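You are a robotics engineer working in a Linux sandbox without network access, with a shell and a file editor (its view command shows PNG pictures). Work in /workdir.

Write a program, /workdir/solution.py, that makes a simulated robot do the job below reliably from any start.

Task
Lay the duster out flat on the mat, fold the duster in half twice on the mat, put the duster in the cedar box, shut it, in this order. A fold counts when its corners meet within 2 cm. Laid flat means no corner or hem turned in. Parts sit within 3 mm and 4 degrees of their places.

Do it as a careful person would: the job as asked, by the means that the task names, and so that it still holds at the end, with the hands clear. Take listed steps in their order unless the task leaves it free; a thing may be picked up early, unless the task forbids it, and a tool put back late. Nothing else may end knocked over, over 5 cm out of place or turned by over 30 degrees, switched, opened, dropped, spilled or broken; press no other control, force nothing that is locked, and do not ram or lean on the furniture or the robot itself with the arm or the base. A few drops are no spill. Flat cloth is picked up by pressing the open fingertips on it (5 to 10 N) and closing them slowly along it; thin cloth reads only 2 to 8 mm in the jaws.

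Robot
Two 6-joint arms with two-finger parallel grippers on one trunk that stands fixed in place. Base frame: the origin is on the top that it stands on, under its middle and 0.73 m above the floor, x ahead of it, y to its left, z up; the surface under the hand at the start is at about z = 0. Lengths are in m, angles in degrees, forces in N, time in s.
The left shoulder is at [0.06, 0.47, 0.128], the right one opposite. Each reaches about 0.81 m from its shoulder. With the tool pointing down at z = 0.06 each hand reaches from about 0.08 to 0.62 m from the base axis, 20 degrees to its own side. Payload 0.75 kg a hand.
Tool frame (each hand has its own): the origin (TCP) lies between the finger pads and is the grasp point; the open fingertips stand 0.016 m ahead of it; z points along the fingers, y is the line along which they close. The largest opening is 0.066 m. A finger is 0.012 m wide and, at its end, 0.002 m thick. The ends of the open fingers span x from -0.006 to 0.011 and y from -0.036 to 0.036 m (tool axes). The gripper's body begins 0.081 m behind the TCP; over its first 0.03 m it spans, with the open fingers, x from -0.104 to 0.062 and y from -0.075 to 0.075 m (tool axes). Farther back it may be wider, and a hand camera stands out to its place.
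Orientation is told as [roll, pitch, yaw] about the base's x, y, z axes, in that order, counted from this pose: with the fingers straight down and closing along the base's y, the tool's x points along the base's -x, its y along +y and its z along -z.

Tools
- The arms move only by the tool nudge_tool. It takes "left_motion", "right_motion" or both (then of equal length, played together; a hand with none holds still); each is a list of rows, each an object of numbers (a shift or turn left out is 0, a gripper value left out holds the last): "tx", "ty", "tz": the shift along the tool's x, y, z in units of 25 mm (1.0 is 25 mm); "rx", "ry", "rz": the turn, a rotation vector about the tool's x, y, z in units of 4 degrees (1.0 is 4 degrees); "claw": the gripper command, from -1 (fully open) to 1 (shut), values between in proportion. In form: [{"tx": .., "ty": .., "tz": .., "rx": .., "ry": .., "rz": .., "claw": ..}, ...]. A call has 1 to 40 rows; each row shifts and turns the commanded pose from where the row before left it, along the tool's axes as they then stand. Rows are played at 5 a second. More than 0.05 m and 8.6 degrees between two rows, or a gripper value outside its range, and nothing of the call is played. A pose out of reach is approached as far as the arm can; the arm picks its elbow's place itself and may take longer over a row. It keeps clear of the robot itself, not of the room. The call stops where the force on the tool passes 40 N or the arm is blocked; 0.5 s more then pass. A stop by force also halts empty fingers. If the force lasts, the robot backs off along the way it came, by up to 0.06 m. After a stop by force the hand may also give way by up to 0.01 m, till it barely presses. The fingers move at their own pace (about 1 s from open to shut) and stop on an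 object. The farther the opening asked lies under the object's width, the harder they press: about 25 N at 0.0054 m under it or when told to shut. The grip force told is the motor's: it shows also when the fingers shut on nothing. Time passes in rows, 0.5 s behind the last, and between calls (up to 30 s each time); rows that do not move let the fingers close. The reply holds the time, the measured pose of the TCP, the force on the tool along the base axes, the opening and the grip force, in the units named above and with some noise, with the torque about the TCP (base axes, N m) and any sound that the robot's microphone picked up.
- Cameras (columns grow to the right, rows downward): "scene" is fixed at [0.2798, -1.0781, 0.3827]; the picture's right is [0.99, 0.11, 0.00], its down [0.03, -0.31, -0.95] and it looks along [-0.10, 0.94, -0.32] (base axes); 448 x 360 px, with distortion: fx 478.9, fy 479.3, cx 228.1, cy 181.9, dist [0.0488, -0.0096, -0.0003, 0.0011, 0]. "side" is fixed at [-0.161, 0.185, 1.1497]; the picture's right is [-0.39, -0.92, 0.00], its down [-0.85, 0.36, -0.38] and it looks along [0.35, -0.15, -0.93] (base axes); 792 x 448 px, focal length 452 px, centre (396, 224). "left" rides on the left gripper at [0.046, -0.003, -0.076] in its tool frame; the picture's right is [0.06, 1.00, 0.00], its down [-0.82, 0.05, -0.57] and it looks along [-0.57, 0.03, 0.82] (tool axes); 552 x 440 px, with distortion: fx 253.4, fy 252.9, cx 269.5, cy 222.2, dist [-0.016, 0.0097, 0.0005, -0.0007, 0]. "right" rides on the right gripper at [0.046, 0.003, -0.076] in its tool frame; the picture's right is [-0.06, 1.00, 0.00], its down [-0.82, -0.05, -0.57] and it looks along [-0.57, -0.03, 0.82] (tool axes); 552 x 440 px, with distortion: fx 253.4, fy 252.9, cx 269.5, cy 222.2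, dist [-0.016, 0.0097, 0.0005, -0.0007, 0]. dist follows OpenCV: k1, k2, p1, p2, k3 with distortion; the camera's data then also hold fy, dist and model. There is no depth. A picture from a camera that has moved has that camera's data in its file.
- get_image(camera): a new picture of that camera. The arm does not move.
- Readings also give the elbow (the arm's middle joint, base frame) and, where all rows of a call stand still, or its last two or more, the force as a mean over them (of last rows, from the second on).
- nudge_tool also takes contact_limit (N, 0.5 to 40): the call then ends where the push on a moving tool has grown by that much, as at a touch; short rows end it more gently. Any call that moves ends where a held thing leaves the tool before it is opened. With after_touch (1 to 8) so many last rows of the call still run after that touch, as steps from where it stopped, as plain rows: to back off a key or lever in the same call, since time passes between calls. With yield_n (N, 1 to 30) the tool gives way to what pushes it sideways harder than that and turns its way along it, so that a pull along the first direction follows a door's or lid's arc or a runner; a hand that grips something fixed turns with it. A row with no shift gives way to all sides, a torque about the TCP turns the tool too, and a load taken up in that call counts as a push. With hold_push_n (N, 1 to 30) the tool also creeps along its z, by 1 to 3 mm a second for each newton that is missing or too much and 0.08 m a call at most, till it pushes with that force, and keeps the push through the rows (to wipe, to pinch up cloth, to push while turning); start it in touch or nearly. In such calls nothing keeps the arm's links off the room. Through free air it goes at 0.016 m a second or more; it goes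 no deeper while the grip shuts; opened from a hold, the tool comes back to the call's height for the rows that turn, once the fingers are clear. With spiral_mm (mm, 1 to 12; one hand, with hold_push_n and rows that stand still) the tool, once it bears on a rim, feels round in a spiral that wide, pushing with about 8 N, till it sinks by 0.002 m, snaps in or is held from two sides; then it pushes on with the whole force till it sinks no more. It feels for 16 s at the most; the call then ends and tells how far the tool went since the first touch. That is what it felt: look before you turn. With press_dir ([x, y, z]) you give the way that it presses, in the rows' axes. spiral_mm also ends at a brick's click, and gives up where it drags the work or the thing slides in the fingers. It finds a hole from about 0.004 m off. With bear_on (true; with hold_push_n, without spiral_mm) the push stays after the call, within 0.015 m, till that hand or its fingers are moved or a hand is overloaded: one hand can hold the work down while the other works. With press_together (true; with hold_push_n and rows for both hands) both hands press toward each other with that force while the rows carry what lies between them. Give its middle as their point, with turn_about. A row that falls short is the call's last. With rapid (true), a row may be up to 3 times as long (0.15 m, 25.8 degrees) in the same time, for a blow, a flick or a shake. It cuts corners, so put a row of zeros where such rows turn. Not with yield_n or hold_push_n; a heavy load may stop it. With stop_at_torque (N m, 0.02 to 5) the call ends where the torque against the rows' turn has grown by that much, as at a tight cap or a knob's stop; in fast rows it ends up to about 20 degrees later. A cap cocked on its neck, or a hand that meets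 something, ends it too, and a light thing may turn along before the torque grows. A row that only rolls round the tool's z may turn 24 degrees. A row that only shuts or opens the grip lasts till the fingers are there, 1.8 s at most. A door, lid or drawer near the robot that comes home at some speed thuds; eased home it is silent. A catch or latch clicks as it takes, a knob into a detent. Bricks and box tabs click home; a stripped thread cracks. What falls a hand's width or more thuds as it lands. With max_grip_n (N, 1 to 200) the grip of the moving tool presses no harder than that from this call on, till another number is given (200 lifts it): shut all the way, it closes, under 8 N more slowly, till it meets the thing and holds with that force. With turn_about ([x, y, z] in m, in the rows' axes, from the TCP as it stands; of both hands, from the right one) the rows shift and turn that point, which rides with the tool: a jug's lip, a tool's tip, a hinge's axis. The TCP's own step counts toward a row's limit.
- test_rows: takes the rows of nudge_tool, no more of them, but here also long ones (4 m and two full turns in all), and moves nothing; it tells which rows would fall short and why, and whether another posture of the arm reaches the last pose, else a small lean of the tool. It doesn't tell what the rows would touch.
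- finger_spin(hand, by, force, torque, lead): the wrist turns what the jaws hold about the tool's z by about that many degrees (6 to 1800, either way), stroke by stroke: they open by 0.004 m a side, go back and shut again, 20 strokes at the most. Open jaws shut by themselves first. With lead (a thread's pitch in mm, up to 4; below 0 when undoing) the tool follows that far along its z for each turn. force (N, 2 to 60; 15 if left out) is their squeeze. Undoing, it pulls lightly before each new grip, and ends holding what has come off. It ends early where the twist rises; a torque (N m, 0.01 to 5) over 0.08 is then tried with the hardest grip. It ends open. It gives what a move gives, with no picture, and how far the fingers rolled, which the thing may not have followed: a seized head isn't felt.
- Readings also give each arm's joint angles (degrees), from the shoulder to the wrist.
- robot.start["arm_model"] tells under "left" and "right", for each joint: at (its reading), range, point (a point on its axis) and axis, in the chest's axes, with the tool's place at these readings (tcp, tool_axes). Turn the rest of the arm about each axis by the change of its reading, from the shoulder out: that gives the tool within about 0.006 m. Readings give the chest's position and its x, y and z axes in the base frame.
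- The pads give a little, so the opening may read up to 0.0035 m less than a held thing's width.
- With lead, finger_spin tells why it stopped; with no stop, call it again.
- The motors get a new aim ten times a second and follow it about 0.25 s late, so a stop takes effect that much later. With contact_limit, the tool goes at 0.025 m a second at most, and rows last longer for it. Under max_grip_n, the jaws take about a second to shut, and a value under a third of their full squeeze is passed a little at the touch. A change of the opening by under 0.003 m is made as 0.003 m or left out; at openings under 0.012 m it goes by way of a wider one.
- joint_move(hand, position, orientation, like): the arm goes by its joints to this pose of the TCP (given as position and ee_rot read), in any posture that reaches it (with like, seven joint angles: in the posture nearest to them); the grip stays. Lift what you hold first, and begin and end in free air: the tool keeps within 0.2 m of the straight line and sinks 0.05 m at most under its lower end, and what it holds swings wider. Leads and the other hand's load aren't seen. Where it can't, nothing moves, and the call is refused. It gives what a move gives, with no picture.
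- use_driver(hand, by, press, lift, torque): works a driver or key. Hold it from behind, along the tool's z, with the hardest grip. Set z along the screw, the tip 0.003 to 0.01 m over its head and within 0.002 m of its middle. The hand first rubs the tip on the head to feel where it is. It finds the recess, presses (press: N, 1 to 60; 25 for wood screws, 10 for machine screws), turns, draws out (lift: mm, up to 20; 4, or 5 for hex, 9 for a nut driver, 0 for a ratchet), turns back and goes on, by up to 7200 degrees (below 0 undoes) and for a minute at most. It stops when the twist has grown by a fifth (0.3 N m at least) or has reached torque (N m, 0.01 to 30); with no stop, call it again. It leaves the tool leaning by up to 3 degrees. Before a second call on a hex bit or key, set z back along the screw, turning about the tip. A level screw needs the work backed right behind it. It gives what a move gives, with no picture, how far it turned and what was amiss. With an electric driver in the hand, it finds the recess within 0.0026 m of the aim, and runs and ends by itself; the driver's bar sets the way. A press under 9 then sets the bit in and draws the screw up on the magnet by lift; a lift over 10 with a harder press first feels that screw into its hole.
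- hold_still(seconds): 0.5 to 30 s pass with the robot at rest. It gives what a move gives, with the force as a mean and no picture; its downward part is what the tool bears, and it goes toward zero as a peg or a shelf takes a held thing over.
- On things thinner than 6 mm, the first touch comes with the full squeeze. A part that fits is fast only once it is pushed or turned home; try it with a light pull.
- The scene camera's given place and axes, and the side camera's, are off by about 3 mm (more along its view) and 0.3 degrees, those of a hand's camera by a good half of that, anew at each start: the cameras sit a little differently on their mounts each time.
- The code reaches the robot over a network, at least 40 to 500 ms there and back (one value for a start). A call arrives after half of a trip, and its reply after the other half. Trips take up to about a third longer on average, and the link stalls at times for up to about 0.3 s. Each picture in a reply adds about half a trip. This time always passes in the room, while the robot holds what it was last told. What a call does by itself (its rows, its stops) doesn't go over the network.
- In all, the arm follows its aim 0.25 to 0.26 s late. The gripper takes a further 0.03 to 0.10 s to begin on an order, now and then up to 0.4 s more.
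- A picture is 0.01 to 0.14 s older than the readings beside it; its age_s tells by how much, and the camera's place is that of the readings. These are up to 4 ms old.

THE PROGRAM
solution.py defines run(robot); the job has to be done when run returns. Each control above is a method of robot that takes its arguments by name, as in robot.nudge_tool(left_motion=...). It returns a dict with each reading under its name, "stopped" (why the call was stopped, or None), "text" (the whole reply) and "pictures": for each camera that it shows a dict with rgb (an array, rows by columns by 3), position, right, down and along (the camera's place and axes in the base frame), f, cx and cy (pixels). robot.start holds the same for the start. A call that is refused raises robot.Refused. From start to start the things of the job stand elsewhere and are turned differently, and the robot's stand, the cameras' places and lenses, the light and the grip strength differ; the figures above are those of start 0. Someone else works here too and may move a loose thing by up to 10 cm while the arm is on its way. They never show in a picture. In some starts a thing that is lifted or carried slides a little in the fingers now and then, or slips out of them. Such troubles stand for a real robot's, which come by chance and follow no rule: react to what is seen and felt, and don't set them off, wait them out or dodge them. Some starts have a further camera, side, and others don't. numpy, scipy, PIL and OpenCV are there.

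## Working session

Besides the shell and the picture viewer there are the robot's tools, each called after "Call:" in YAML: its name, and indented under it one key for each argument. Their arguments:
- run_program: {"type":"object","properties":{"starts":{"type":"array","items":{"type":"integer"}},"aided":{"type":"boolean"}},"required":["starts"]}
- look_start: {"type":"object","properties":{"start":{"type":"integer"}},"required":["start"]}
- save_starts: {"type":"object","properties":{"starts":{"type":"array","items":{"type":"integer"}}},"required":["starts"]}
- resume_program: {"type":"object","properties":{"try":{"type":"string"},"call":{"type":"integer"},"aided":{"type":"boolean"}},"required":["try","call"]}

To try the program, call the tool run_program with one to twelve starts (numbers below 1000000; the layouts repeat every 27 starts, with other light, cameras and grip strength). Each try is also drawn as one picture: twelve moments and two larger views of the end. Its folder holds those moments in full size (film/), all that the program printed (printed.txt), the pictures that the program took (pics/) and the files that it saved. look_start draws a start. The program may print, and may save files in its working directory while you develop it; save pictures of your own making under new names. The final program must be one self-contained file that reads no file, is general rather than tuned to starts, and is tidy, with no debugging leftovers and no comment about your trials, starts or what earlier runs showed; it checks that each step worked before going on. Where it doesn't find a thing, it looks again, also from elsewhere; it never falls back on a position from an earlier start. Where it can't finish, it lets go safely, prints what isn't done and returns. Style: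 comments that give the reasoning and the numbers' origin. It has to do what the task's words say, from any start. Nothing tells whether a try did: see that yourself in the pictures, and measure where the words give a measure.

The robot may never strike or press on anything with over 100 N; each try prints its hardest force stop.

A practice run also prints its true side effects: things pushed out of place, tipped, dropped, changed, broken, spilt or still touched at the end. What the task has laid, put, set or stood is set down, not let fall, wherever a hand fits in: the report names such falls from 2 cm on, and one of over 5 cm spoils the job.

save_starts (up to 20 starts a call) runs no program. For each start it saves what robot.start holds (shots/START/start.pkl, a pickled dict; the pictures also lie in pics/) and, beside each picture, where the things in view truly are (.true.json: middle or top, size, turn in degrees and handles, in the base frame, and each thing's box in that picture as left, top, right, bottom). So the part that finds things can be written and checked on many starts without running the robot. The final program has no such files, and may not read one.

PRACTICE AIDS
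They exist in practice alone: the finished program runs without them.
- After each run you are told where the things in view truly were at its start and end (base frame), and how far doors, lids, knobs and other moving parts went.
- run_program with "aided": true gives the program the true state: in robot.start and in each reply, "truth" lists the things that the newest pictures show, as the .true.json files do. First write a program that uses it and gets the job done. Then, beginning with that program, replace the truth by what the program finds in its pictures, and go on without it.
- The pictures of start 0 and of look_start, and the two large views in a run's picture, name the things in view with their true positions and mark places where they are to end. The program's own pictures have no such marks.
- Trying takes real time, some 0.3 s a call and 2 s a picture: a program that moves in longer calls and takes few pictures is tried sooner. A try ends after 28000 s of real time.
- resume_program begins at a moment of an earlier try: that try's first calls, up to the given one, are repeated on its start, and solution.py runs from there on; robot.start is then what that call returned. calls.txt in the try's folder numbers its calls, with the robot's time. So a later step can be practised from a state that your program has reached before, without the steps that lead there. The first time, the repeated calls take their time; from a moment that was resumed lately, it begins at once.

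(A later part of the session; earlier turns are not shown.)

```bash
cd /workdir && cat src/50_cloth.py src/55_box.py
```

```text
# ---------------------------------------------------------------- seeing the duster

SIDE = 0.27     # the duster's edge


def behind_fingers(points, camera, tool):
    """Which of these points the open fingers hide from their own hand's camera."""
    eye = (inverse(tool) @ camera)[:3, 3]
    rays = (points - camera[:3, 3]) @ tool[:3, :3]
    share = (np.sign(rays[..., 1]) * FULL_OPENING / 2 - eye[1]) / (rays[..., 1] + 1e-9)
    x, back = eye[0] + share * rays[..., 0], TIP_AHEAD - eye[2] - share * rays[..., 2]
    # A finger's inner face is a triangle that widens toward the palm; 4 mm are added all round.
    return (back > -0.004) & (x < 0.013 + 0.32 * back) & ((x > -0.005 - 0.2 * back) | (back > 0.06))


def sight_quality(points, view, camera, tool):
    """How steeply a hand's camera looks down on these points; 0 where it does not see them."""
    pixels = view.project(points, camera)
    inside = np.all((pixels > 3) & (pixels < np.array(view.rgb.shape[1::-1]) - 4), axis=-1)
    steep = (camera[2, 3] - points[..., 2]) / np.linalg.norm(points - camera[:3, 3], axis=-1)
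    return np.where(inside & (steep > 0.6) & ~behind_fingers(points, camera, tool), steep, 0)


def orangeness(view):
    """Log of red over green: about 0.6 on the duster, 0 on the mat and less on the bench."""
    return np.log((view.rgb[..., 0] + 3) / (view.rgb[..., 1] + 3))


class Outline:
    """The duster as seen from above, put together from several pictures."""

    CELL = 0.002

    def __init__(self, middle, barred=None):
        self.chart = Chart(middle, 1.0, self.CELL)
        self.points = np.dstack([self.chart.places, np.full(self.chart.places.shape[:2], 0.003)])
        self.quality = np.zeros(self.points.shape[:2])
        self.orange = np.zeros(self.points.shape[:2], np.float32)
        self.barred = barred(self.chart.places) if barred else self.quality > 0
        self.mask = None

    def add(self, view):
        quality = sight_quality(self.points, view, view.pose, view.tool)
        better = quality > self.quality
        self.quality[better] = quality[better]
        self.orange[better] = self.chart.draw(view, orangeness(view), 0.003)[better]
        cloth = grow(shrink((self.orange > 0.28) & ~self.barred, 1), 1)
        # Parts that a finger cuts apart in the picture still belong together.
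        labels, count = ndimage.label(cloth | (grow(cloth, 20) & (self.quality == 0)))
        sizes = np.bincount(labels[cloth], minlength=count + 1)
        big_enough = sizes.max() * self.CELL ** 2 > 0.03 * SIDE ** 2
        self.mask = ndimage.binary_fill_holes(cloth & (labels == sizes.argmax())) if big_enough else None

    def unseen(self):
        """Points that may be cloth and have not been in a picture."""
        blank = (self.quality == 0) & ~self.barred & ~self.mask
        return self.points[blank & grow(blank & grow(self.mask, 2), 20)]

    def close(self):
        """Traces the rim in steps of 2 mm, anticlockwise."""
        contours = cv2.findContours(self.mask.astype(np.uint8), cv2.RETR_EXTERNAL, cv2.CHAIN_APPROX_NONE)[0]
        rim = self.chart.places[tuple(max(contours, key=len)[:, 0, ::-1].T)]
        rim = ndimage.gaussian_filter1d(rim, 0.8, axis=0, mode="wrap")
        if cv2.contourArea(rim.astype(np.float32), oriented=True) < 0:
            rim = rim[::-1]
        rim = np.vstack([rim, rim[:1]])
        way = np.r_[0, np.cumsum(np.linalg.norm(np.diff(rim, axis=0), axis=1))]
        steps = np.arange(0, way[-1], self.CELL)
        self.rim = np.stack([np.interp(steps, way, rim[:, axis]) for axis in (0, 1)], 1)
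        self.middle = self.chart.places[self.mask].mean(0)
        self.openness = self.mask.sum() * self.CELL ** 2 / SIDE ** 2
        self.depth = ndimage.distance_transform_edt(self.mask) * self.CELL
        return self

    def inside(self, places):
        """How far these places lie inside the rim."""
        return self.chart.at(self.depth, np.asarray(places, float))

    def arms_at(self, index, length):
        """The directions in which the rim runs on from a point, forward and backward."""
        steps = round(length / self.CELL)
        return [unit(self.rim[(index + by) % len(self.rim)] - self.rim[index]) for by in (steps, -steps)]

    def angles(self, length):
        """The inner angle at each point of the rim, between chords of this length."""
        ahead, behind = (np.roll(self.rim, by * round(length / self.CELL), 0) - self.rim for by in (-1, 1))
        return np.degrees(np.angle((behind @ [1, 1j]) / (ahead @ [1, 1j]))) % 360

    def corners(self):
        """The indices of the rim's outward corners."""
        angles = (self.angles(0.012) + self.angles(0.026)) / 2
        sharpest = angles == ndimage.minimum_filter1d(angles, 17, mode="wrap")
        return np.flatnonzero(sharpest & (angles < 150))

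    def stretch_of_rim(self, first, last):
        return self.rim[(first + np.arange((last - first) % len(self.rim) + 1)) % len(self.rim)]

    def hems(self):
        """Straight runs of the rim that may be whole hems, as (doubt, first index, last index)."""
        corners, angles, found = self.corners(), self.angles(0.026), []
        for first in corners:
            for last in corners:
                run = self.stretch_of_rim(first, last)
                length = norm(run[-1] - run[0])
                if not 0.6 * SIDE < length < 1.08 * SIDE or len(run) * self.CELL > 1.15 * length:
                    continue
                bow = np.abs((run - run[0]) @ across(unit(run[-1] - run[0]))).max()
                doubt = (abs(length - SIDE) / 0.025 + bow / 0.015
                         + np.abs(angles[[first, last]] - 90).sum() / 45)
                found.append((float(doubt), first, last))
        return sorted(found)
# ---------------------------------------------------------------- seeing the box and its lid

# Measured on the parts.  Heights count from the bench; box and lid stand on a board 11 mm thick.
BOX_OUTER, BOX_INNER = 0.194, 0.180
BOX_FLOOR, BOX_RIM = 0.017, 0.059
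LID_ON_BOARD, LID_ON_BOX = 0.022, 0.065     # the height of the lid's upper face
KNOB_HEIGHT, KNOB_WIDTH = 0.018, 0.0255


def log_colours(view):
    """Log of red, green and blue; NaN where the black fingers are in the way."""
    brightest = view.rgb.max(2)
    black = grow(shrink(brightest < 0.3 * np.percentile(brightest, 80), 4), 7)
    return np.where(black[..., None], np.nan, np.log(view.rgb + 6)).astype(np.float32)


def colours_at(view, colours, places, height):
    return sample(colours, view.project(np.dstack([places, np.full(places.shape[:2], height)])))


def contrast(inner, outer):
    """How unlike two log colours are; hue counts more than brightness, which shadows change."""
    step = inner - outer
    return np.sqrt(step.mean(-1) ** 2 + 9 * (step[..., 0] - step[..., 1]) ** 2)


def edge_offsets(view, places, normals, height, reach, strength_of=contrast, probes=(-0.001, 0.001)):
    """How far along each normal the strongest edge lies (NaN if none does), and which are in view."""
    offsets = np.arange(-reach, reach + 1e-6, 0.00025)
    colours = log_colours(view)
    strength = strength_of(*(colours_at(view, colours, places[:, None] + normals[:, None] * (offsets[:, None] + by),
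                                        height) for by in probes))
    in_view = np.isfinite(strength).all(1)
    strength = np.nan_to_num(strength)
    peak, most = strength.argmax(1), strength.max(1)
    weights = np.clip(strength - 0.7 * most[:, None], 1e-9, None)
    weights *= np.abs(np.arange(len(offsets)) - peak[:, None]) < 6
    seen = in_view & (most > 0.06) & (peak > 0) & (peak < len(offsets) - 1)
    return np.where(seen, weights @ offsets / weights.sum(1), np.nan), in_view


def robust_fit(A, offsets):
    """Solves A x = offsets in spite of stray edges; tells which rows agree within 1 mm."""
    seen = np.isfinite(offsets)
    if seen.sum() < 12:
        return np.zeros(A.shape[1]), seen & False
    x = least_squares(lambda x: A[seen] @ x - 1000 * offsets[seen], np.zeros(A.shape[1]),
                      loss="cauchy", f_scale=0.5).x / 1000
    return x, np.abs(A @ x - offsets) < 0.001


def square_marks(size, yaw):
    """Points along a square's sides, and their outward normals."""
    normals = np.repeat([heading(yaw + 90 * side) for side in range(4)], 25, axis=0)
    along = np.tile(np.linspace(-0.45, 0.45, 25), 4) * size
    return normals * size / 2 + normals[:, ::-1] * [-1, 1] * along[:, None], normals, along


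def search_square(view, height, sizes, knob):
    """The middle and yaw of the wooden square that fits best, by sliding it over top views."""
    colours, cell, best = log_colours(view), 0.002, (0.0, None, None)
    run = round(min(sizes) / cell)
    for yaw in range(0, 90, 3):
        grid = Chart((0, 0), 0.6, cell).places @ spin("z", yaw)[:2, :2].T + view.pose[:2, 3]
        top, sides = colours_at(view, colours, grid, height), []
        for axis in (0, 1):
            edges = np.nan_to_num(contrast(np.roll(top, 1, axis), np.roll(top, -1, axis)))
            lines = cv2.blur(np.minimum(edges, 0.3), (run, 1) if axis == 0 else (1, run))
            sides += [np.roll(lines, round(sign * size / 2 / cell), axis) for size in sizes for sign in (1, -1)]
        wood = np.nan_to_num(top[..., 0] - top[..., 1]) > 0.2
        score = np.sqrt(np.maximum(sides, 0)).mean(0) * (cv2.blur(wood.astype(np.float32), (run, run)) > 0.4)
        if knob and wood.any():
            red = colours_at(view, colours, grid, height + KNOB_HEIGHT)[..., 0]
            red = np.nan_to_num(red, nan=np.median(top[..., 0][wood]))
            score *= cv2.blur(red, (31, 31)) - cv2.blur(red, (9, 9)) > 0.1
        if score.max() > best[0]:
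            best = (score.max(), grid[np.unravel_index(score.argmax(), score.shape)], yaw)
    return best[1:]


def box_in(view):
    """The open box's middle and yaw, from the inner edge of its rim; None if it does not show."""
    middle, yaw = search_square(view, BOX_RIM, (BOX_OUTER, BOX_INNER), knob=False)
    if middle is None:
        return None
    for reach in (0.009, 0.004, 0.003):
        places, normals, along = square_marks(BOX_INNER, yaw)
        # The rim's top is lighter than the wall inside.
        offsets, in_view = edge_offsets(view, middle + places, normals, BOX_RIM, reach,
                                        lambda wall, rim: (rim - wall).mean(-1))
        change, agree = robust_fit(np.c_[normals, -along, np.ones(len(along))], offsets)
        middle, yaw = middle + change[:2], yaw + np.degrees(change[2])
    sound = agree.reshape(4, -1).sum(1).min() >= 5 and agree.sum() > 0.7 * in_view.sum() and abs(change[3]) < 0.0025
    return (middle, wrap(yaw, 90)) if sound else None


def knob_in(view, middle, height):
    """The middle of the dark knob on a lid at this height; None if it is not near 'middle'."""
    normals = np.array([heading(angle) for angle in range(0, 360, 6)])
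    for reach in (0.009, 0.004, 0.002):
        # The head's rounded edge shows as a dark line, which its shadow does not displace.
        offsets, _ = edge_offsets(view, middle + normals * KNOB_WIDTH / 2, normals, height + KNOB_HEIGHT, reach,
                                  lambda top, edge, lid: (np.minimum(top, lid) - edge).mean(-1), (-0.002, 0, 0.002))
        change, agree = robust_fit(normals, offsets)
        middle = middle + change
    return middle if agree.mean() > 0.45 else None


def lid_in(view, height):
    """The lid's middle, from its knob, and its yaw, from its edges; None if it does not show."""
    middle, yaw = search_square(view, height, (BOX_OUTER,), knob=True)
    middle = None if middle is None else knob_in(view, middle, height)
    if middle is None:
        return None
    for reach in (0.007, 0.004):
        places, normals, along = square_marks(BOX_OUTER, yaw)
        # Each side may be off by itself: the board's edge, or the lid's flank, shows right beside it.
        offsets, _ = edge_offsets(view, middle + places, normals, height, reach)
        change, agree = robust_fit(np.c_[np.repeat(np.eye(4), 25, axis=0), -along], offsets)
        yaw += np.degrees(change[4])
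    return (middle, wrap(yaw, 90)) if agree.sum() >= 35 else None
```

```bash
cd /workdir && cat src/60_hands.py src/70_flat.py
```

```text
# ---------------------------------------------------------------- handling cloth

class Grip:
    """Where and how a hand pinches; 'slide' is the way it moves to keep one finger on its spot."""

    def __init__(self, spot, R, slide=(0.0, 0.0)):
        self.spot, self.R, self.slide = vec(spot), R, vec(slide)

    def pose(self, height):
        return tip_pose(vec(self.spot, height), self.R)

    def shut(self, bite):
        """The same grip once the fingers have closed."""
        return Grip(self.spot + self.slide * (bite - 0.008) / 2, self.R, self.slide)

    def touch_height(self):
        """A leaning finger lands on a corner 8 mm from its middle; the cloth is 1 mm thick."""
        return 0.001 + 0.008 * np.sqrt(1 - self.R[2, 2] ** 2)


def grips_at(arm, spot, closing, slide=(0.0, 0.0)):
    """The ways to pinch here along this direction, with the easiest first."""
    facing = bearing(spot - arm.shoulder[:2])
    yaws = sorted((bearing(closing) + 90, bearing(closing) - 90), key=lambda yaw: abs(wrap(yaw - facing)))
    for yaw in yaws:
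        for lean in (0, 10, -10, 20, -20, 30, -30, 38):
            grip = Grip(spot, attitude(yaw, lean), slide)
            if arm.reaches(grip.pose(0.0)) and arm.reaches(grip.pose(0.03)):
                yield grip
                break


def hold(arms, rows):
    return {arm: [(None, None)] * rows for arm in arms}


def approach(grips):
    """The stages that bring the hands to just over their spots."""
    return [{arm: arm.toward(vec(grip.spot, 0.09), grip.R) for arm, grip in grips.items()},
            {arm: grip.pose(0.03) for arm, grip in grips.items()}]


def touch_down(rig, grips, opening, push):
    """Sets the fingertips on their spots with this force.

    The joints' friction shows in the force, so it is counted from what it reads on the way down.
    """
    stages = approach(grips)
    if rig.follow(stages, speed=0.22, opening=opening):
        raise Trouble("the way to the duster is blocked")
    rig.settle(stages[-1], within=0.002, tries=1)

    def sink(shifts, shares):
        rig.play({arm: [(shifted(arm.aim, shift * share), None) for share in shares] + [(None, None)] * 3
                  for arm, shift in shifts.items()})

    sink({arm: UP * (0.014 - arm.tip[2]) for arm in grips}, (0.4, 0.8, 1.0))
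    idle = {arm: arm.force[2] for arm in grips}
    sink({arm: vec(0.8 * (grip.spot - arm.tip[:2]), grip.touch_height() - 0.001 - arm.tip[2])
          for arm, grip in grips.items()}, (0.6, 1.0))
    for _ in range(6):
        missing = {arm: push - arm.force[2] + idle[arm] for arm in grips}
        if max(missing.values()) < 1.5:
            break
        # The arm gives about 1 mm for 3 N.
        sink({arm: -UP * min(lack / 3000, 0.002) for arm, lack in missing.items() if lack >= 1.5}, (1.0,))


def pinch(rig, grips, bite):
    """Presses the open fingertips on the cloth and closes them slowly; True if all hands hold."""
    touch_down(rig, grips, bite, push=6.0)
    aims = {arm: arm.aim for arm in grips}
    # The pleat giving way between the fingers can end a call early, so it may take several.
    for _ in range(5):
        now = min(bite, max(arm.width for arm in grips))
        openings = vec(np.linspace(now, 0, 2 + int(now / 0.005))[1:], 0, 0)
        closed = (bite - np.maximum(openings - 0.003, 0.003)) / 2
        if not rig.play({arm: [(shifted(aims[arm], vec(grip.slide, 0) * way), opening)
                               for way, opening in zip(closed, openings)] for arm, grip in grips.items()}):
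            break
    return holding(grips)


def holding(arms):
    """Empty jaws read 0 and a pleat of one layer about 2 mm."""
    return all(0.0008 < arm.width < 0.02 for arm in arms)


def rise(rig, arms, height=0.09):
    low = [arm for arm in arms if arm.tip[2] < height - 0.01]
    if low:
        rig.move({arm: arm.toward(vec(tip_of(arm.aim)[:2], height), arm.aim[:3, :3]) for arm in low}, speed=0.15)


def let_go(rig, arms, opening=0.04):
    """Sets down what the hands may hold, opens them and lifts them clear."""
    high = [arm for arm in arms if arm.tip[2] > 0.03 and holding([arm])]
    if high:
        rig.move({arm: arm.toward(vec(tip_of(arm.aim)[:2], 0.015), arm.aim[:3, :3]) for arm in high})
    rig.jaws(arms, opening, rows=4)
    rise(rig, arms)


def smooth_and_let_go(rig, grips, bite):
    """Opens the fingers while they press lightly, which irons the pleat out again."""
    rig.move({arm: shifted(arm.aim, UP * (0.002 - arm.tip[2])) for arm in grips}, speed=0.04)
    openings = vec(0, 0, np.linspace(0.006, bite, 6), bite)
    rig.play({arm: [(shifted(arm.aim, -vec(grip.slide, 0) * opening / 2), opening) for opening in openings]
              for arm, grip in grips.items()}, hold_push_n=3.5)
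    rise(rig, grips)


def carried(grips, middle, height, turn=0.0, lean=None):
    """The hands' poses with their pinches moved as one to this middle, and turned about it."""
    before = np.mean([grip.spot for grip in grips.values()], axis=0)
    R = spin("z", turn)
    return {arm: arm.toward(vec(middle + R[:2, :2] @ (grip.spot - before), height),
                            R @ (grip.R if lean is None else attitude(bearing(grip.R[:, 1]) - 90, lean)))
            for arm, grip in grips.items()}


def wipe(rig, strokes, push=3.5):
    """Drags shut fingertips over the cloth; strokes are {arm: (grip, shift)}."""
    grips = {arm: grip for arm, (grip, _) in strokes.items()}
    stages = approach(grips)
    if rig.follow(stages, speed=0.22, opening=0.0):
        raise Trouble("the way to the duster is blocked")
    rig.settle(stages[-1], within=0.002, tries=1)
    rig.move({arm: shifted(arm.aim, UP * (grip.touch_height() - arm.tip[2])) for arm, grip in grips.items()},
             speed=0.05)
    rows = int(max(norm(shift) for _, shift in strokes.values()) / 0.006) + 2
    rig.play({arm: [(shifted(arm.aim, vec(shift, 0) * share), None) for share in vec(0, np.linspace(0, 1, rows))]
              for arm, (_, shift) in strokes.items()}, hold_push_n=push)
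    rise(rig, grips)
# ---------------------------------------------------------------- laying the duster out

class Lay:
    """A plan: pinch, lift until the cloth hangs free, then lower it along a line so that it trails."""

    def __init__(self, grips, bite, hang, start, end, turn, lean=None):
        self.grips, self.bite, self.end = grips, bite, end
        grips = {arm: grip.shut(bite) for arm, grip in grips.items()}
        self.turned = {arm: Grip(grip.spot, grip.R, spin("z", turn)[:2, :2] @ grip.slide)
                       for arm, grip in grips.items()}
        here = np.mean([grip.spot for grip in grips.values()], axis=0)
        top = hang + 0.025
        self.up = [carried(grips, here, 0.05)]
        self.up += [carried(grips, here + (start - here) * share, 0.05 + (top - 0.05) * min(1, 1.5 * share),
                            turn * share, lean if share > 0.5 else None) for share in (0.2, 0.4, 0.6, 0.8, 1.0)]
        # The way is longer than the drop.  What is to spare drags the hem just after it has
        # touched, so that it points backward before the rest comes down on it.
        spare = max(0.0, norm(end - start) - top)
        heights = vec(top - 0.03, top - 0.06, np.linspace(top - 0.06, 0.035, 4)[1:], 0.012)
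        ways = top - heights + spare * vec(0.2, 0.7, 0.8, 0.9, 1.0, 1.0)
        self.down = [carried(grips, start + (end - start) * way / ways[-1], height, turn, lean)
                     for way, height in zip(ways, heights)]

    def stages(self):
        return approach(self.grips) + [{arm: grip.pose(0.005) for arm, grip in self.grips.items()}] + self.up + self.down

    def carry(self, rig, speed):
        """True if the cloth stayed in all hands until it lay."""
        if not pinch(rig, self.grips, self.bite):
            return False
        if rig.follow(self.up, speed=0.16) or not holding(self.grips):
            return False
        rig.play(hold(self.grips, 3))       # the swing dies down
        if rig.follow(self.down[:-1], speed=speed, **({"rapid": True} if speed > 0.24 else {})):
            return False
        return not rig.follow(self.down[-1:], speed=0.1) and holding(self.grips)


def corner_spot(outline, index, inset, aside=0.0):
    """A spot this far inside a corner of the rim, and the direction that leads in."""
    corner = outline.rim[index]
    near = outline.chart.places[outline.mask]
    inward = unit(near[np.linalg.norm(near - corner, axis=1) < 0.07].mean(0) - corner)
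    return corner + inset * inward + aside * across(inward), inward


def lays_by_a_corner(rig, outline, place):
    """One hand hangs the cloth by a corner: the corner across from it then trails."""
    angles = outline.angles(0.07)
    corners = sorted(outline.corners(), key=lambda i: angles[i] + 300 * norm(outline.rim[i] - place))
    for index in corners:
        spot, inward = corner_spot(outline, index, 0.042)
        for arm in sorted(rig.arms, key=lambda arm: norm(spot - arm.shoulder[:2])):
            way = vec(0, -np.sign(arm.shoulder[1]))
            line = place + vec(0.04, 0)
            turn = wrap(bearing(way) - bearing(-inward))
            for grip in grips_at(arm, spot, across(inward)):
                yield lambda: Lay({arm: grip}, 0.056, 0.35, line - 0.29 * way, line + 0.14 * way, turn)


def two_handed(rig, ends, place, hang, bite, trailing=None):
    """Plans for two pinches given as (spot, closing, slide); 'trailing' points into the cloth."""
    options = []
    for left, right in (ends, ends[::-1]):
        turn = wrap(90 - bearing(left[0] - right[0]))
        outward = trailing is None or heading(bearing(trailing) + turn)[0] < 0
        if abs(turn) < 115:
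            options.append((abs(turn) + 60 * outward, left, right, turn, outward))
    for _, left, right, turn, outward in sorted(options, key=lambda option: option[0]):
        start, end = (place + vec(x, 0) for x in ((-0.10, 0.20) if outward else (0.24, 0.011 - SIDE / 2)))
        for left_grip in grips_at(rig.left, *left):
            for right_grip in grips_at(rig.right, *right):
                yield lambda: Lay({rig.left: left_grip, rig.right: right_grip}, bite, hang, start, end, turn, 0)


def lays_by_a_hem(rig, outline, place, first, last):
    """Both hands take a hem by its ends and close along it."""
    run = outline.stretch_of_rim(first, last)
    along = unit(run[-1] - run[0])
    bite, ends = 0.044, []
    for points, way in ((run, along), (run[::-1], -along)):
        # Both fingertips have to land on the cloth, also where the corner is pointed.
        for steps in range(14, 32):
            closing = unit(points[steps + 11] - points[steps - 11])
            spot = points[steps] + 0.012 * across(closing) * np.sign(way @ along)
            if outline.inside([spot + closing * bite / 2, spot - closing * bite / 2]).min() > 0.0055:
                break
        ends.append((spot, closing, way))
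    return two_handed(rig, ends, place, 0.245, bite, across(along))


def lays_by_both_ends(rig, outline, place):
    """Both hands take the points farthest apart, which leaves the two other corners hanging.

    One pinch sits beside the line between them, so that those corners do not cover each other.
    """
    gaps = np.linalg.norm(outline.rim[:, None] - outline.rim, axis=2)
    tips = sorted(np.unravel_index(gaps.argmax(), gaps.shape), key=lambda i: outline.angles(0.05)[i])
    along = unit(outline.rim[tips[1]] - outline.rim[tips[0]])
    narrow = corner_spot(outline, tips[0], 0.04)[0]
    for aside in (0.028, -0.028, 0.018, -0.018, 0.0):
        broad = corner_spot(outline, tips[1], 0.035 + abs(aside), aside)[0]
        if outline.inside([broad + across(along) * side for side in (0.022, -0.022)]).min() > 0.004:
            break
    ends = [(spot, across(along), (0, 0)) for spot in (narrow, broad)]
    return two_handed(rig, ends, place, 0.225, 0.05)


def first_feasible(rig, plans):
    for make in plans:
        try:
            plan = make()
        except Trouble:
            continue
        if rig.allows(plan.stages()):
            return plan
    return None
```

```bash
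cd /workdir && cat devh.py build.py exp.py
```

```text
import os, pickle, builtins, time
np.set_printoptions(precision=4,suppress=True,linewidth=200)
LOG=open('log.txt','a',buffering=1)
def log(*a): builtins.print(*a,file=LOG)
START=int(os.getcwd().split('start')[-1].split('_')[0])
class Spy:
    """wraps the robot: logs every call and keeps pictures"""
    def __init__(s,robot): s.r=robot; s.start=robot.start; s.Refused=robot.Refused; s.n=0; s.calls=0; s.truth={t['name']:t for t in robot.start.get('truth',[])}; s.last=robot.start; s.rig=None; s.cal=None; s.tag=''
    def __getattr__(s,name):
        def call(**kw):
            r=getattr(s.r,name)(**kw); s.calls+=1
            for t in r.get('truth',[]): s.truth[t['name']]=t
            if name=='get_image':
                s.n+=1
                pickle.dump(dict(cam=kw['camera'],pic=r['pictures'][kw['camera']],read={k:v for k,v in s.last.items() if k not in('pictures','truth')},truth=dict(s.truth),tag=s.tag,
                    errors={a.name:a.errors for a in s.rig.arms},mat=s.cal.mat if s.cal else None),open('look%03d.pkl'%s.n,'wb'))
                d=s.truth.get('duster'); log(' #%d look %d %s'%(s.calls,s.n,kw['camera']),s.tag,(d['own_corners'],d['lies_open'],d['top_z']) if d else '')
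            elif 'left_position' in r:
                s.last=r
                for h in('left','right'):
                    if h+'_motion' in kw or kw.get('hand')==h:
                        log(' #%d t%.1f'%(s.calls,r['t']),h[0],len(kw.get(h+'_motion',[])),r[h+'_position'],r[h+'_ee_rot'],'F',r.get(h+'_mean force',r[h+'_ft_force']),'w',r[h+'_width'],r[h+'_finger_force'],{k:v for k,v in kw.items() if 'motion' not in k} or '',(r['stopped'] or '')[:110],[l[:150] for l in r['text'].split('\n') if 'short' in l or 'sound' in l or 'heard' in l] or '')
            return r
        return call
    def mine(s,P):
        return (np.asarray(P,float)-[0.158,-0.131,0])@(spin('z',wrap(bearing(s.cal.mat[:3,0]),90))).T+s.cal.mat[:3,3]
    def corners(s): return s.mine(s.truth['duster']['own_corners'])
    def centre(s): return s.mine(s.truth['duster']['centre'])
def TP(x,y,z,yaw,lean=0): return tip_pose(vec(x,y,z),attitude(yaw,lean))
def boot(robot):
    spy=Spy(robot); rig=Rig(spy); cal=Calibration(rig); spy.rig=rig; spy.cal=cal; L,R=rig.left,rig.right
    for T in [TP(0.24,-0.22,0.24,20,-25),TP(0.20,-0.16,0.2,110,-10),TP(0.27,-0.12,0.08,60,10),TP(0.2,-0.2,0.1,-20,0),TP(0.2,-0.3,0.16,50,20)]:
        rig.move({R:T}); log('cal',cal.add(rig.look(R)))
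    rig.move({R:TP(0.3,-0.36,0.2,20,-15),L:TP(0.3,0.2,0.24,-90,-10)})
    for T in [None,TP(0.18,0.18,0.2,-80,15),TP(0.22,0.02,0.12,-140,0),TP(0.2,0.0,0.08,-70,15),TP(0.22,0.02,0.13,0,-10)]:
        if T is not None: rig.move({L:T})
        log('cal',cal.add(rig.look(L)))
    log('misses',cal.misses,'mat',cal.mat[:2,3]); 
    for a in rig.arms: log(a.name,np.round(np.degrees(a.errors[:6]),1),np.round(a.errors[6:12]*1000,1))
    rig.move({L:TP(0.3,0.25,0.2,-60,0)})
    pickle.dump(({a.name:a.errors for a in rig.arms},cal.mat,robot.start['arm_model']),open('/workdir/tmp/boot%d.pkl'%START,'wb'))
    return spy,rig,cal
def reboot(robot):
    errors,mat,model=pickle.load(open('/workdir/tmp/boot%d.pkl'%START,'rb'))
    st=dict(robot.start)
    if 'left_position' not in st: st.update(robot.hold_still(seconds=0.5))
    st['arm_model']=model
    spy=Spy(robot); spy.start=st; spy.last=st; rig=Rig(spy); cal=Calibration(rig); cal.mat=mat; spy.rig=rig; spy.cal=cal
    for a in rig.arms: a.errors=errors[a.name]
    return spy,rig,cal
def roll_of(arm): return np.degrees(np.arcsin(arm.pose[2,1]))
def shot(spy,cam='scene',tag=''):
    spy.tag=tag; spy.get_image(camera=cam); spy.tag=''
def gaps(spy):
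    c=spy.corners(); d=lambda i,j: np.round((c[i]-c[j])*1000).tolist()
    log('GAPS 0-1',d(0,1),'3-2',d(3,2),'0-3',d(0,3),'1-2',d(1,2),'top',spy.truth['duster']['top_z'])
def run(robot):
    import traceback
    try: main(robot)
    except Exception: log('CRASH',traceback.format_exc())
def mark(spy,pts):
    f='out%03d.pkl'%spy.lastout; o=pickle.load(open(f,'rb')); o['marks']=pts; pickle.dump(o,open(f,'wb'))
def best_view(arm,view,wanted):
    wanted=wanted[::max(1,len(wanted)//300)]; mid=wanted.mean(0); mount=inverse(view.tool)@view.pose; opts=[]
    for yaw in (0,45,90):
        for lean in (-28,-10,10):
            for dx in (-0.12,-0.06,0,0.06,0.12):
                for dy in (-0.12,-0.06,0,0.06,0.12):
                  for z in (0.22,0.30):
                    T=tip_pose(vec(mid[0]+dx,mid[1]+dy,z),attitude(yaw,lean))
                    if T[0,3]<0.17: continue
                    q=sight_quality(wanted,view,T@mount,T)
                    opts.append(((q>0).mean()+0.3*q.mean()-0.1*norm(T[:3,3]-arm.pose[:3,3])-0.03*norm(rotvec_of(T[:3,:3].T@arm.pose[:3,:3])),T))
    for sc,T in sorted(opts,key=lambda o:-o[0]):
        if arm.reaches(T): return T
def outline(spy,rig,guess,tag=''):
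    L,R=rig.arms; o=Outline(guess,lambda p:p[...,1]>0.085); t0=time.process_time()
    wanted=o.points[np.linalg.norm(o.chart.places-guess[:2],axis=2)<0.19]
    for i in range(5):
        rig.move({R:best_view(R,spy.lastview,wanted)},speed=0.24,opening=0.066); spy.tag='%s.%d'%(tag,i); v=rig.look(R); o.add(v); wanted=o.unseen()
        if len(wanted)==0: break
    o.close(); log('OUTLINE',tag,i+1,'views open %.2f'%o.openness,'cpu %.1f'%(time.process_time()-t0)); spy.tag=''
    pickle.dump(dict(rim=o.rim,truth=spy.corners() if 'duster' in spy.truth else None,tag=tag,n=spy.n,k=i+1,open=o.openness,topen=spy.truth.get('duster',{}).get('lies_open')),open('out%03d.pkl'%spy.n,'wb'))
    spy.lastout=spy.n
    return o
def back(rig):
    L,R=rig.arms
    rig.move({L:TP(0.25,0.25,0.2,-60,0),R:R.toward(vec(0.27,-0.27,0.2),attitude(45,0))},speed=0.24,opening=0.066)
def sides(spy):
    c=spy.corners(); log('SIDES',[int(1000*norm(c[i]-c[(i+1)%4])) for i in range(4)],'diag',int(1000*norm(c[0]-c[2])),int(1000*norm(c[1]-c[3])),np.round(c*1000).astype(int).tolist())
import sys,glob
def lib(upto='99'): return '\n\n'.join(open(f).read() for f in sorted(glob.glob('/workdir/src/[0-9]*.py')) if f.split('/')[-1][:2]<=upto)
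if __name__=='__main__':
    s=lib(sys.argv[1] if len(sys.argv)>1 else '99')
    for f in sys.argv[2:]: s+='\n\n'+open(f).read()
    open('/workdir/solution.py','w').write(s); compile(s,'solution.py','exec')
def overhead(arm,view,place,height,yaw=-90):
    T=TP(0,0,height,yaw,-25); cam=(T@inverse(view.tool)@view.pose)[:2,3]
    return shifted(T,vec(place-cam,0))
def main(robot):
    spy,rig,cal=reboot(robot); L,R=rig.left,rig.right
    off={1:(0,0),2:(0.0015,0),3:(0,0.0025),4:(0,0),5:(0.0035,0),6:(0,0)}[START]
    def tl():
        shot(spy); t=spy.truth['cedar lid']; b=spy.truth['cedar box']; return 'lid',t['centre'],t['yaw'],t['tilt'],t['foot_top_z'],'box',b['centre'][:2]
    rig.move({L:TP(0.29,0.19,0.17,-90,-25)},speed=0.24,opening=0.066)
    v=rig.look(L); box,byaw=box_in(v); log('BOX',box,byaw); box=box+off
    rig.move({L:overhead(L,v,vec(0.06,0.2),0.17)},speed=0.24); rig.play(hold([L],5)); v=rig.look(L); lid,lyaw=lid_in(v,LID_ON_BOARD)
    rig.move({L:overhead(L,v,lid,0.14)},speed=0.24); v=rig.look(L); lid,lyaw=lid_in(v,LID_ON_BOARD); log('LID',lid,lyaw)
    Rl=attitude(lyaw-70,0); T=tip_pose(vec(lid,LID_ON_BOARD+0.035),Rl)
    rig.move({L:[shifted(T,UP*0.03),T]},opening=0.05); rig.settle({L:T},within=0.0007); rig.look(L)
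    T=tip_pose(vec(lid,LID_ON_BOARD+0.003),Rl); rig.move({L:T},speed=0.06); rig.settle({L:T},within=0.0007); log('AT',L.tip-vec(lid,LID_ON_BOARD),L.force)
    rig.jaws([L],0.0,6); log('SHUT',L.tip-vec(lid,LID_ON_BOARD),L.width,L.force,*tl()); rig.look(L)
    held=inverse(L.pose)@pose_of(vec(lid,LID_ON_BOARD),spin('z',lyaw))
    at=lambda p,z,yaw: pose_of(vec(p,z),spin('z',yaw))@inverse(held)
    rig.move({L:at(lid,0.09,lyaw)},speed=0.1); log('UP',(L.pose@held)[:3,3],L.force,*tl()); rig.look(L)
    rig.move({L:[at(box,0.09,byaw),at(box,LID_ON_BOX+0.018,byaw)]},speed=0.12); rig.settle({L:at(box,LID_ON_BOX+0.018,byaw)},within=0.0005); log('HOVER',(L.pose@held)[:3,3]-vec(box,LID_ON_BOX),L.force,*tl()); rig.look(L)
    for k in range(6):
        rig.play({L:[(shifted(L.aim,-UP*(0.006 if k==0 else 0.003)),None)]+[(None,None)]*3}); log('DOWN',(L.pose@held)[:3,3]-vec(box,LID_ON_BOX),L.force,*tl())
    rig.jaws([L],0.045,4); rig.move({L:shifted(L.aim,UP*0.05)}); rig.move({L:overhead(L,v,box,0.19)},opening=0.066); v=rig.look(L); log('END',lid_in(v,LID_ON_BOX),box,*tl())
```

```bash
cd /workdir && sed -n '/^def main/,$p' runs/030_start0/solution.py; echo -------; sed -n '/^def main/,$p' runs/028_start0/solution.py; echo -------;  sed -n '/^def main/,$p' runs/041_start0/solution.py; cat rep.sh last.sh outv.py topv.py off.py
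```

```text
def main(robot):
    spy,rig,cal=boot(robot); L,R=rig.left,rig.right
    spy.lastview=cal.sights[0][0]; place=cal.mat[:2,3]+[0.06,0]
    guess=vec(0.3,-0.45); last=None
    for rnd in range(5):
        o=outline(spy,rig,guess,'%d%s'%(rnd,last or '')); plan=None
        hems=o.hems(); log('HEMS',[(round(d,1),int(norm(o.rim[a]-o.rim[b])*1000)) for d,a,b in hems[:4]])
        if o.openness>0.95: break
        if rnd and last!='corner':
            for d,a,b in hems:
                if d<4: plan=first_feasible(rig,lays_by_a_hem(rig,o,place,a,b)); kind='hem'
                if plan: break
        if plan is None and rnd and last!='ends': plan=first_feasible(rig,lays_by_both_ends(rig,o,place)); kind='ends'
        if plan is None: plan=first_feasible(rig,lays_by_a_corner(rig,o,place)); kind='corner'
        mark(spy,[g.spot for g in plan.grips.values()])
        ok=plan.carry(rig,0.4 if kind=='hem' else 0.22); log('ACT',kind,ok,[a.width for a in plan.grips],'call',spy.calls)
        if ok and kind=='hem': smooth_and_let_go(rig,plan.turned,plan.bite)
        else: let_go(rig,list(plan.grips))
        last=kind if ok else None
        guess=place if ok else o.middle
        rig.move({L:TP(0.25,0.25,0.2,-60,0),R:R.toward(vec(0.27,-0.27,0.2),attitude(45,0))},speed=0.24,opening=0.066)
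    else: outline(spy,rig,guess,'%d%s'%(5,last or ''))
-------
-------
def main(robot):
    spy,rig,cal=reboot(robot); L,R=rig.left,rig.right
    rig.move({R:R.toward(vec(0.42,-0.42,0.2),attitude(45,0)),L:TP(0.29,0.0,0.15,-90,15)},speed=0.24,opening=0.066)
    box,byaw=vec(0.2843,0.2059),0.1; spine=vec(0.322,-0.1235+DY)
    bite=BITE; g=next(grips_at(L,spine+vec(0.005-bite/2,0),vec(1,0),vec(-1,0))); g.R=spin('y',4)@g.R
    log('PINCH',pinch(rig,{L:g},bite),L.width); g=g.shut(bite)
    u=heading(byaw); Rb=g.R; P=lambda a,z: tip_pose(vec(box+u*a,z),Rb)
    rig.move({L:[L.toward(vec(g.spot-u*0.02,0.06),g.R),L.toward(vec(g.spot-u*0.06,0.13),g.R),L.toward(vec(g.spot-u*0.09+[0,0.08],0.2),g.R),P(-0.125,0.2),P(-0.125,0.16)]},speed=0.1); shot(spy); gaps(spy)
    rig.move({L:[P(-0.07,0.145),P(-0.02,0.10)]},speed=0.07); shot(spy); gaps(spy)
    rig.move({L:[P(0.01,0.075),P(0.03,0.05),P(0.05,0.03)]},speed=0.06); shot(spy); gaps(spy)
    rig.jaws([L],0.024,4); rig.move({L:P(0.05,0.1)})
    rig.move({L:TP(0.29,0.19,0.17,-90,-25)},opening=0.066); v=rig.look(L); gaps(spy)
#!/bin/bash
# rep.sh RUN cols : log digest + outline sheet
for d in $(ls -d runs/$1_start* | sort -V); do echo ${d#*_start}: $(grep -E "^ACT|^HEMS|^NOTE|^GAPS" $d/log.txt | cut -c1-90 | sed 's/np.float64//g'); grep -A12 CRASH $d/log.txt | tail -4; done
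python3 - $1 ${2:-6} <<'P'
import sys
from outv import *
cols=int(sys.argv[2]); ims=[];labs=[]
for d in sorted(glob.glob('runs/%s_start*'%sys.argv[1]),key=lambda d:int(d.split('start')[-1])):
    fs=sorted(glob.glob(d+'/out*.pkl'))
    r=[outim(f,0.47,0.47*cols/1590) for f in fs]
    ims+=[x[0] for x in r]; labs+=[x[1] for x in r]
    while len(ims)%cols: ims.append(ims[-1]*0); labs.append('')
mont(ims,'tmp/a.png',cols,1,labs)
P
#!/bin/bash
d=$(ls -d runs/* | tail -1); echo $d; grep -E "${4:-^[A-Z]|look|stopped|short}" $d/log.txt | cut -c1-200; ./show.sh $d ${1:-5} ${2:-0.7} ${3:-.}
from topv import *
def outim(f,size=0.46,cell=0.0018):
    o=pickle.load(open(f,'rb')); run=f.rsplit('/',1)[0]; mid=(o['rim'].min(0)+o['rim'].max(0))/2
    ch=Chart(mid,size,cell); P=np.dstack([ch.places,np.full(ch.places.shape[:2],0.003)]); Q=np.zeros(P.shape[:2]); im=np.zeros(P.shape,np.uint8)
    for n in range(o['n']-o['k']+1,o['n']+1):
        v=loadview('%s/look%03d.pkl'%(run,n)); q=sight_quality(P,v,v.pose,v.tool); b=q>Q; Q[b]=q[b]; im[b]=np.nan_to_num(ch.draw(v,v.raw,0.003))[b][:,::-1]
    px=lambda p: tuple(int(x) for x in np.round((np.asarray(p)[:2]-ch.origin)/cell)[::-1])
    if o['truth'] is not None:
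        for i,c in enumerate(o['truth']): cv2.circle(im,px(c),3,(255,0,0),1); cv2.putText(im,str(i),(px(c)[0]+4,px(c)[1]),0,0.4,(255,0,0),1)
    for p in o.get('marks',[]): cv2.drawMarker(im,px(p),(0,0,0),cv2.MARKER_CROSS,8,1)
    return im,'%s %s %.2f'%(run.split('start')[-1],o['tag'],o['open']),o,px
if __name__=='__main__':
    r=[outim(f) for f in sys.argv[2:]]; mont([x[0] for x in r],'tmp/a.png',int(sys.argv[1]),1,[x[1] for x in r])
from off import *
from mont import mont
def loadview(f):
    d=pickle.load(open(f,'rb'))
    run=f.rsplit('/',1)[0]; s=int(run.split('start')[-1])
    st=dict(d['read'])
    if 'arm_model' not in st: st['arm_model']=MODEL(s)
    for k in('chest position','chest axes'):
        if k not in st: st[k]=START(s)[k]
    arm=None
    if d['cam'] in('left','right'):
        arm=Arm(d['cam'],st); arm.errors=d['errors'][d['cam']]
    v=View(d['pic'],arm); v.raw=d['pic']['rgb']; v.d=d
    return v
_c={}
def START(s):
    if s not in _c: _c[s]=pickle.load(open('shots/%d/start.pkl'%(s if s<40 else s%27),'rb'))
    return _c[s]
def MODEL(s): return START(s)['arm_model']
def mine(d,P):
    m=d['mat']; return (np.asarray(P,float)-[0.158,-0.131,0])@(spin('z',wrap(bearing(m[:3,0]),90))).T+m[:3,3]
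def top(v,mid,size=0.45,cell=0.0012,h=0.005):
    ch=Chart(mid,size,cell); im=np.nan_to_num(ch.draw(v,v.raw,h)).astype(np.uint8)[...,::-1].copy()
    d=v.d['truth'].get('duster')
    if d:
        for i,c in enumerate(mine(v.d,d['own_corners'])):
            p=v.on_level(v.project(c[None]),h)[0]; q=((p[:2]-ch.origin)/cell).astype(int)
            cv2.circle(im,(int(q[1]),int(q[0])),4,(255,0,0),1); cv2.putText(im,str(i),(int(q[1])+5,int(q[0])),0,0.4,(255,0,0),1)
    return im
if __name__=='__main__':
    ims=[];labs=[]
    for f in sys.argv[2:]:
        v=loadview(f); c=mine(v.d,v.d['truth']['duster']['own_corners']).mean(0)
        ims.append(top(v,c,0.42,0.0016)); labs.append(f.split('/')[1]+f[-7:-4]+' %.2f'%v.d['truth']['duster']['lies_open'])
    mont(ims,'tmp/a.png',int(sys.argv[1]),1,labs)
# offline access to the library
import build, pickle, glob, sys, time, warnings, json
exec(build.lib(),globals())
np.set_printoptions(precision=4,suppress=True,linewidth=180)
class FakeRobot:
    def __init__(s,start): s.start=start
```

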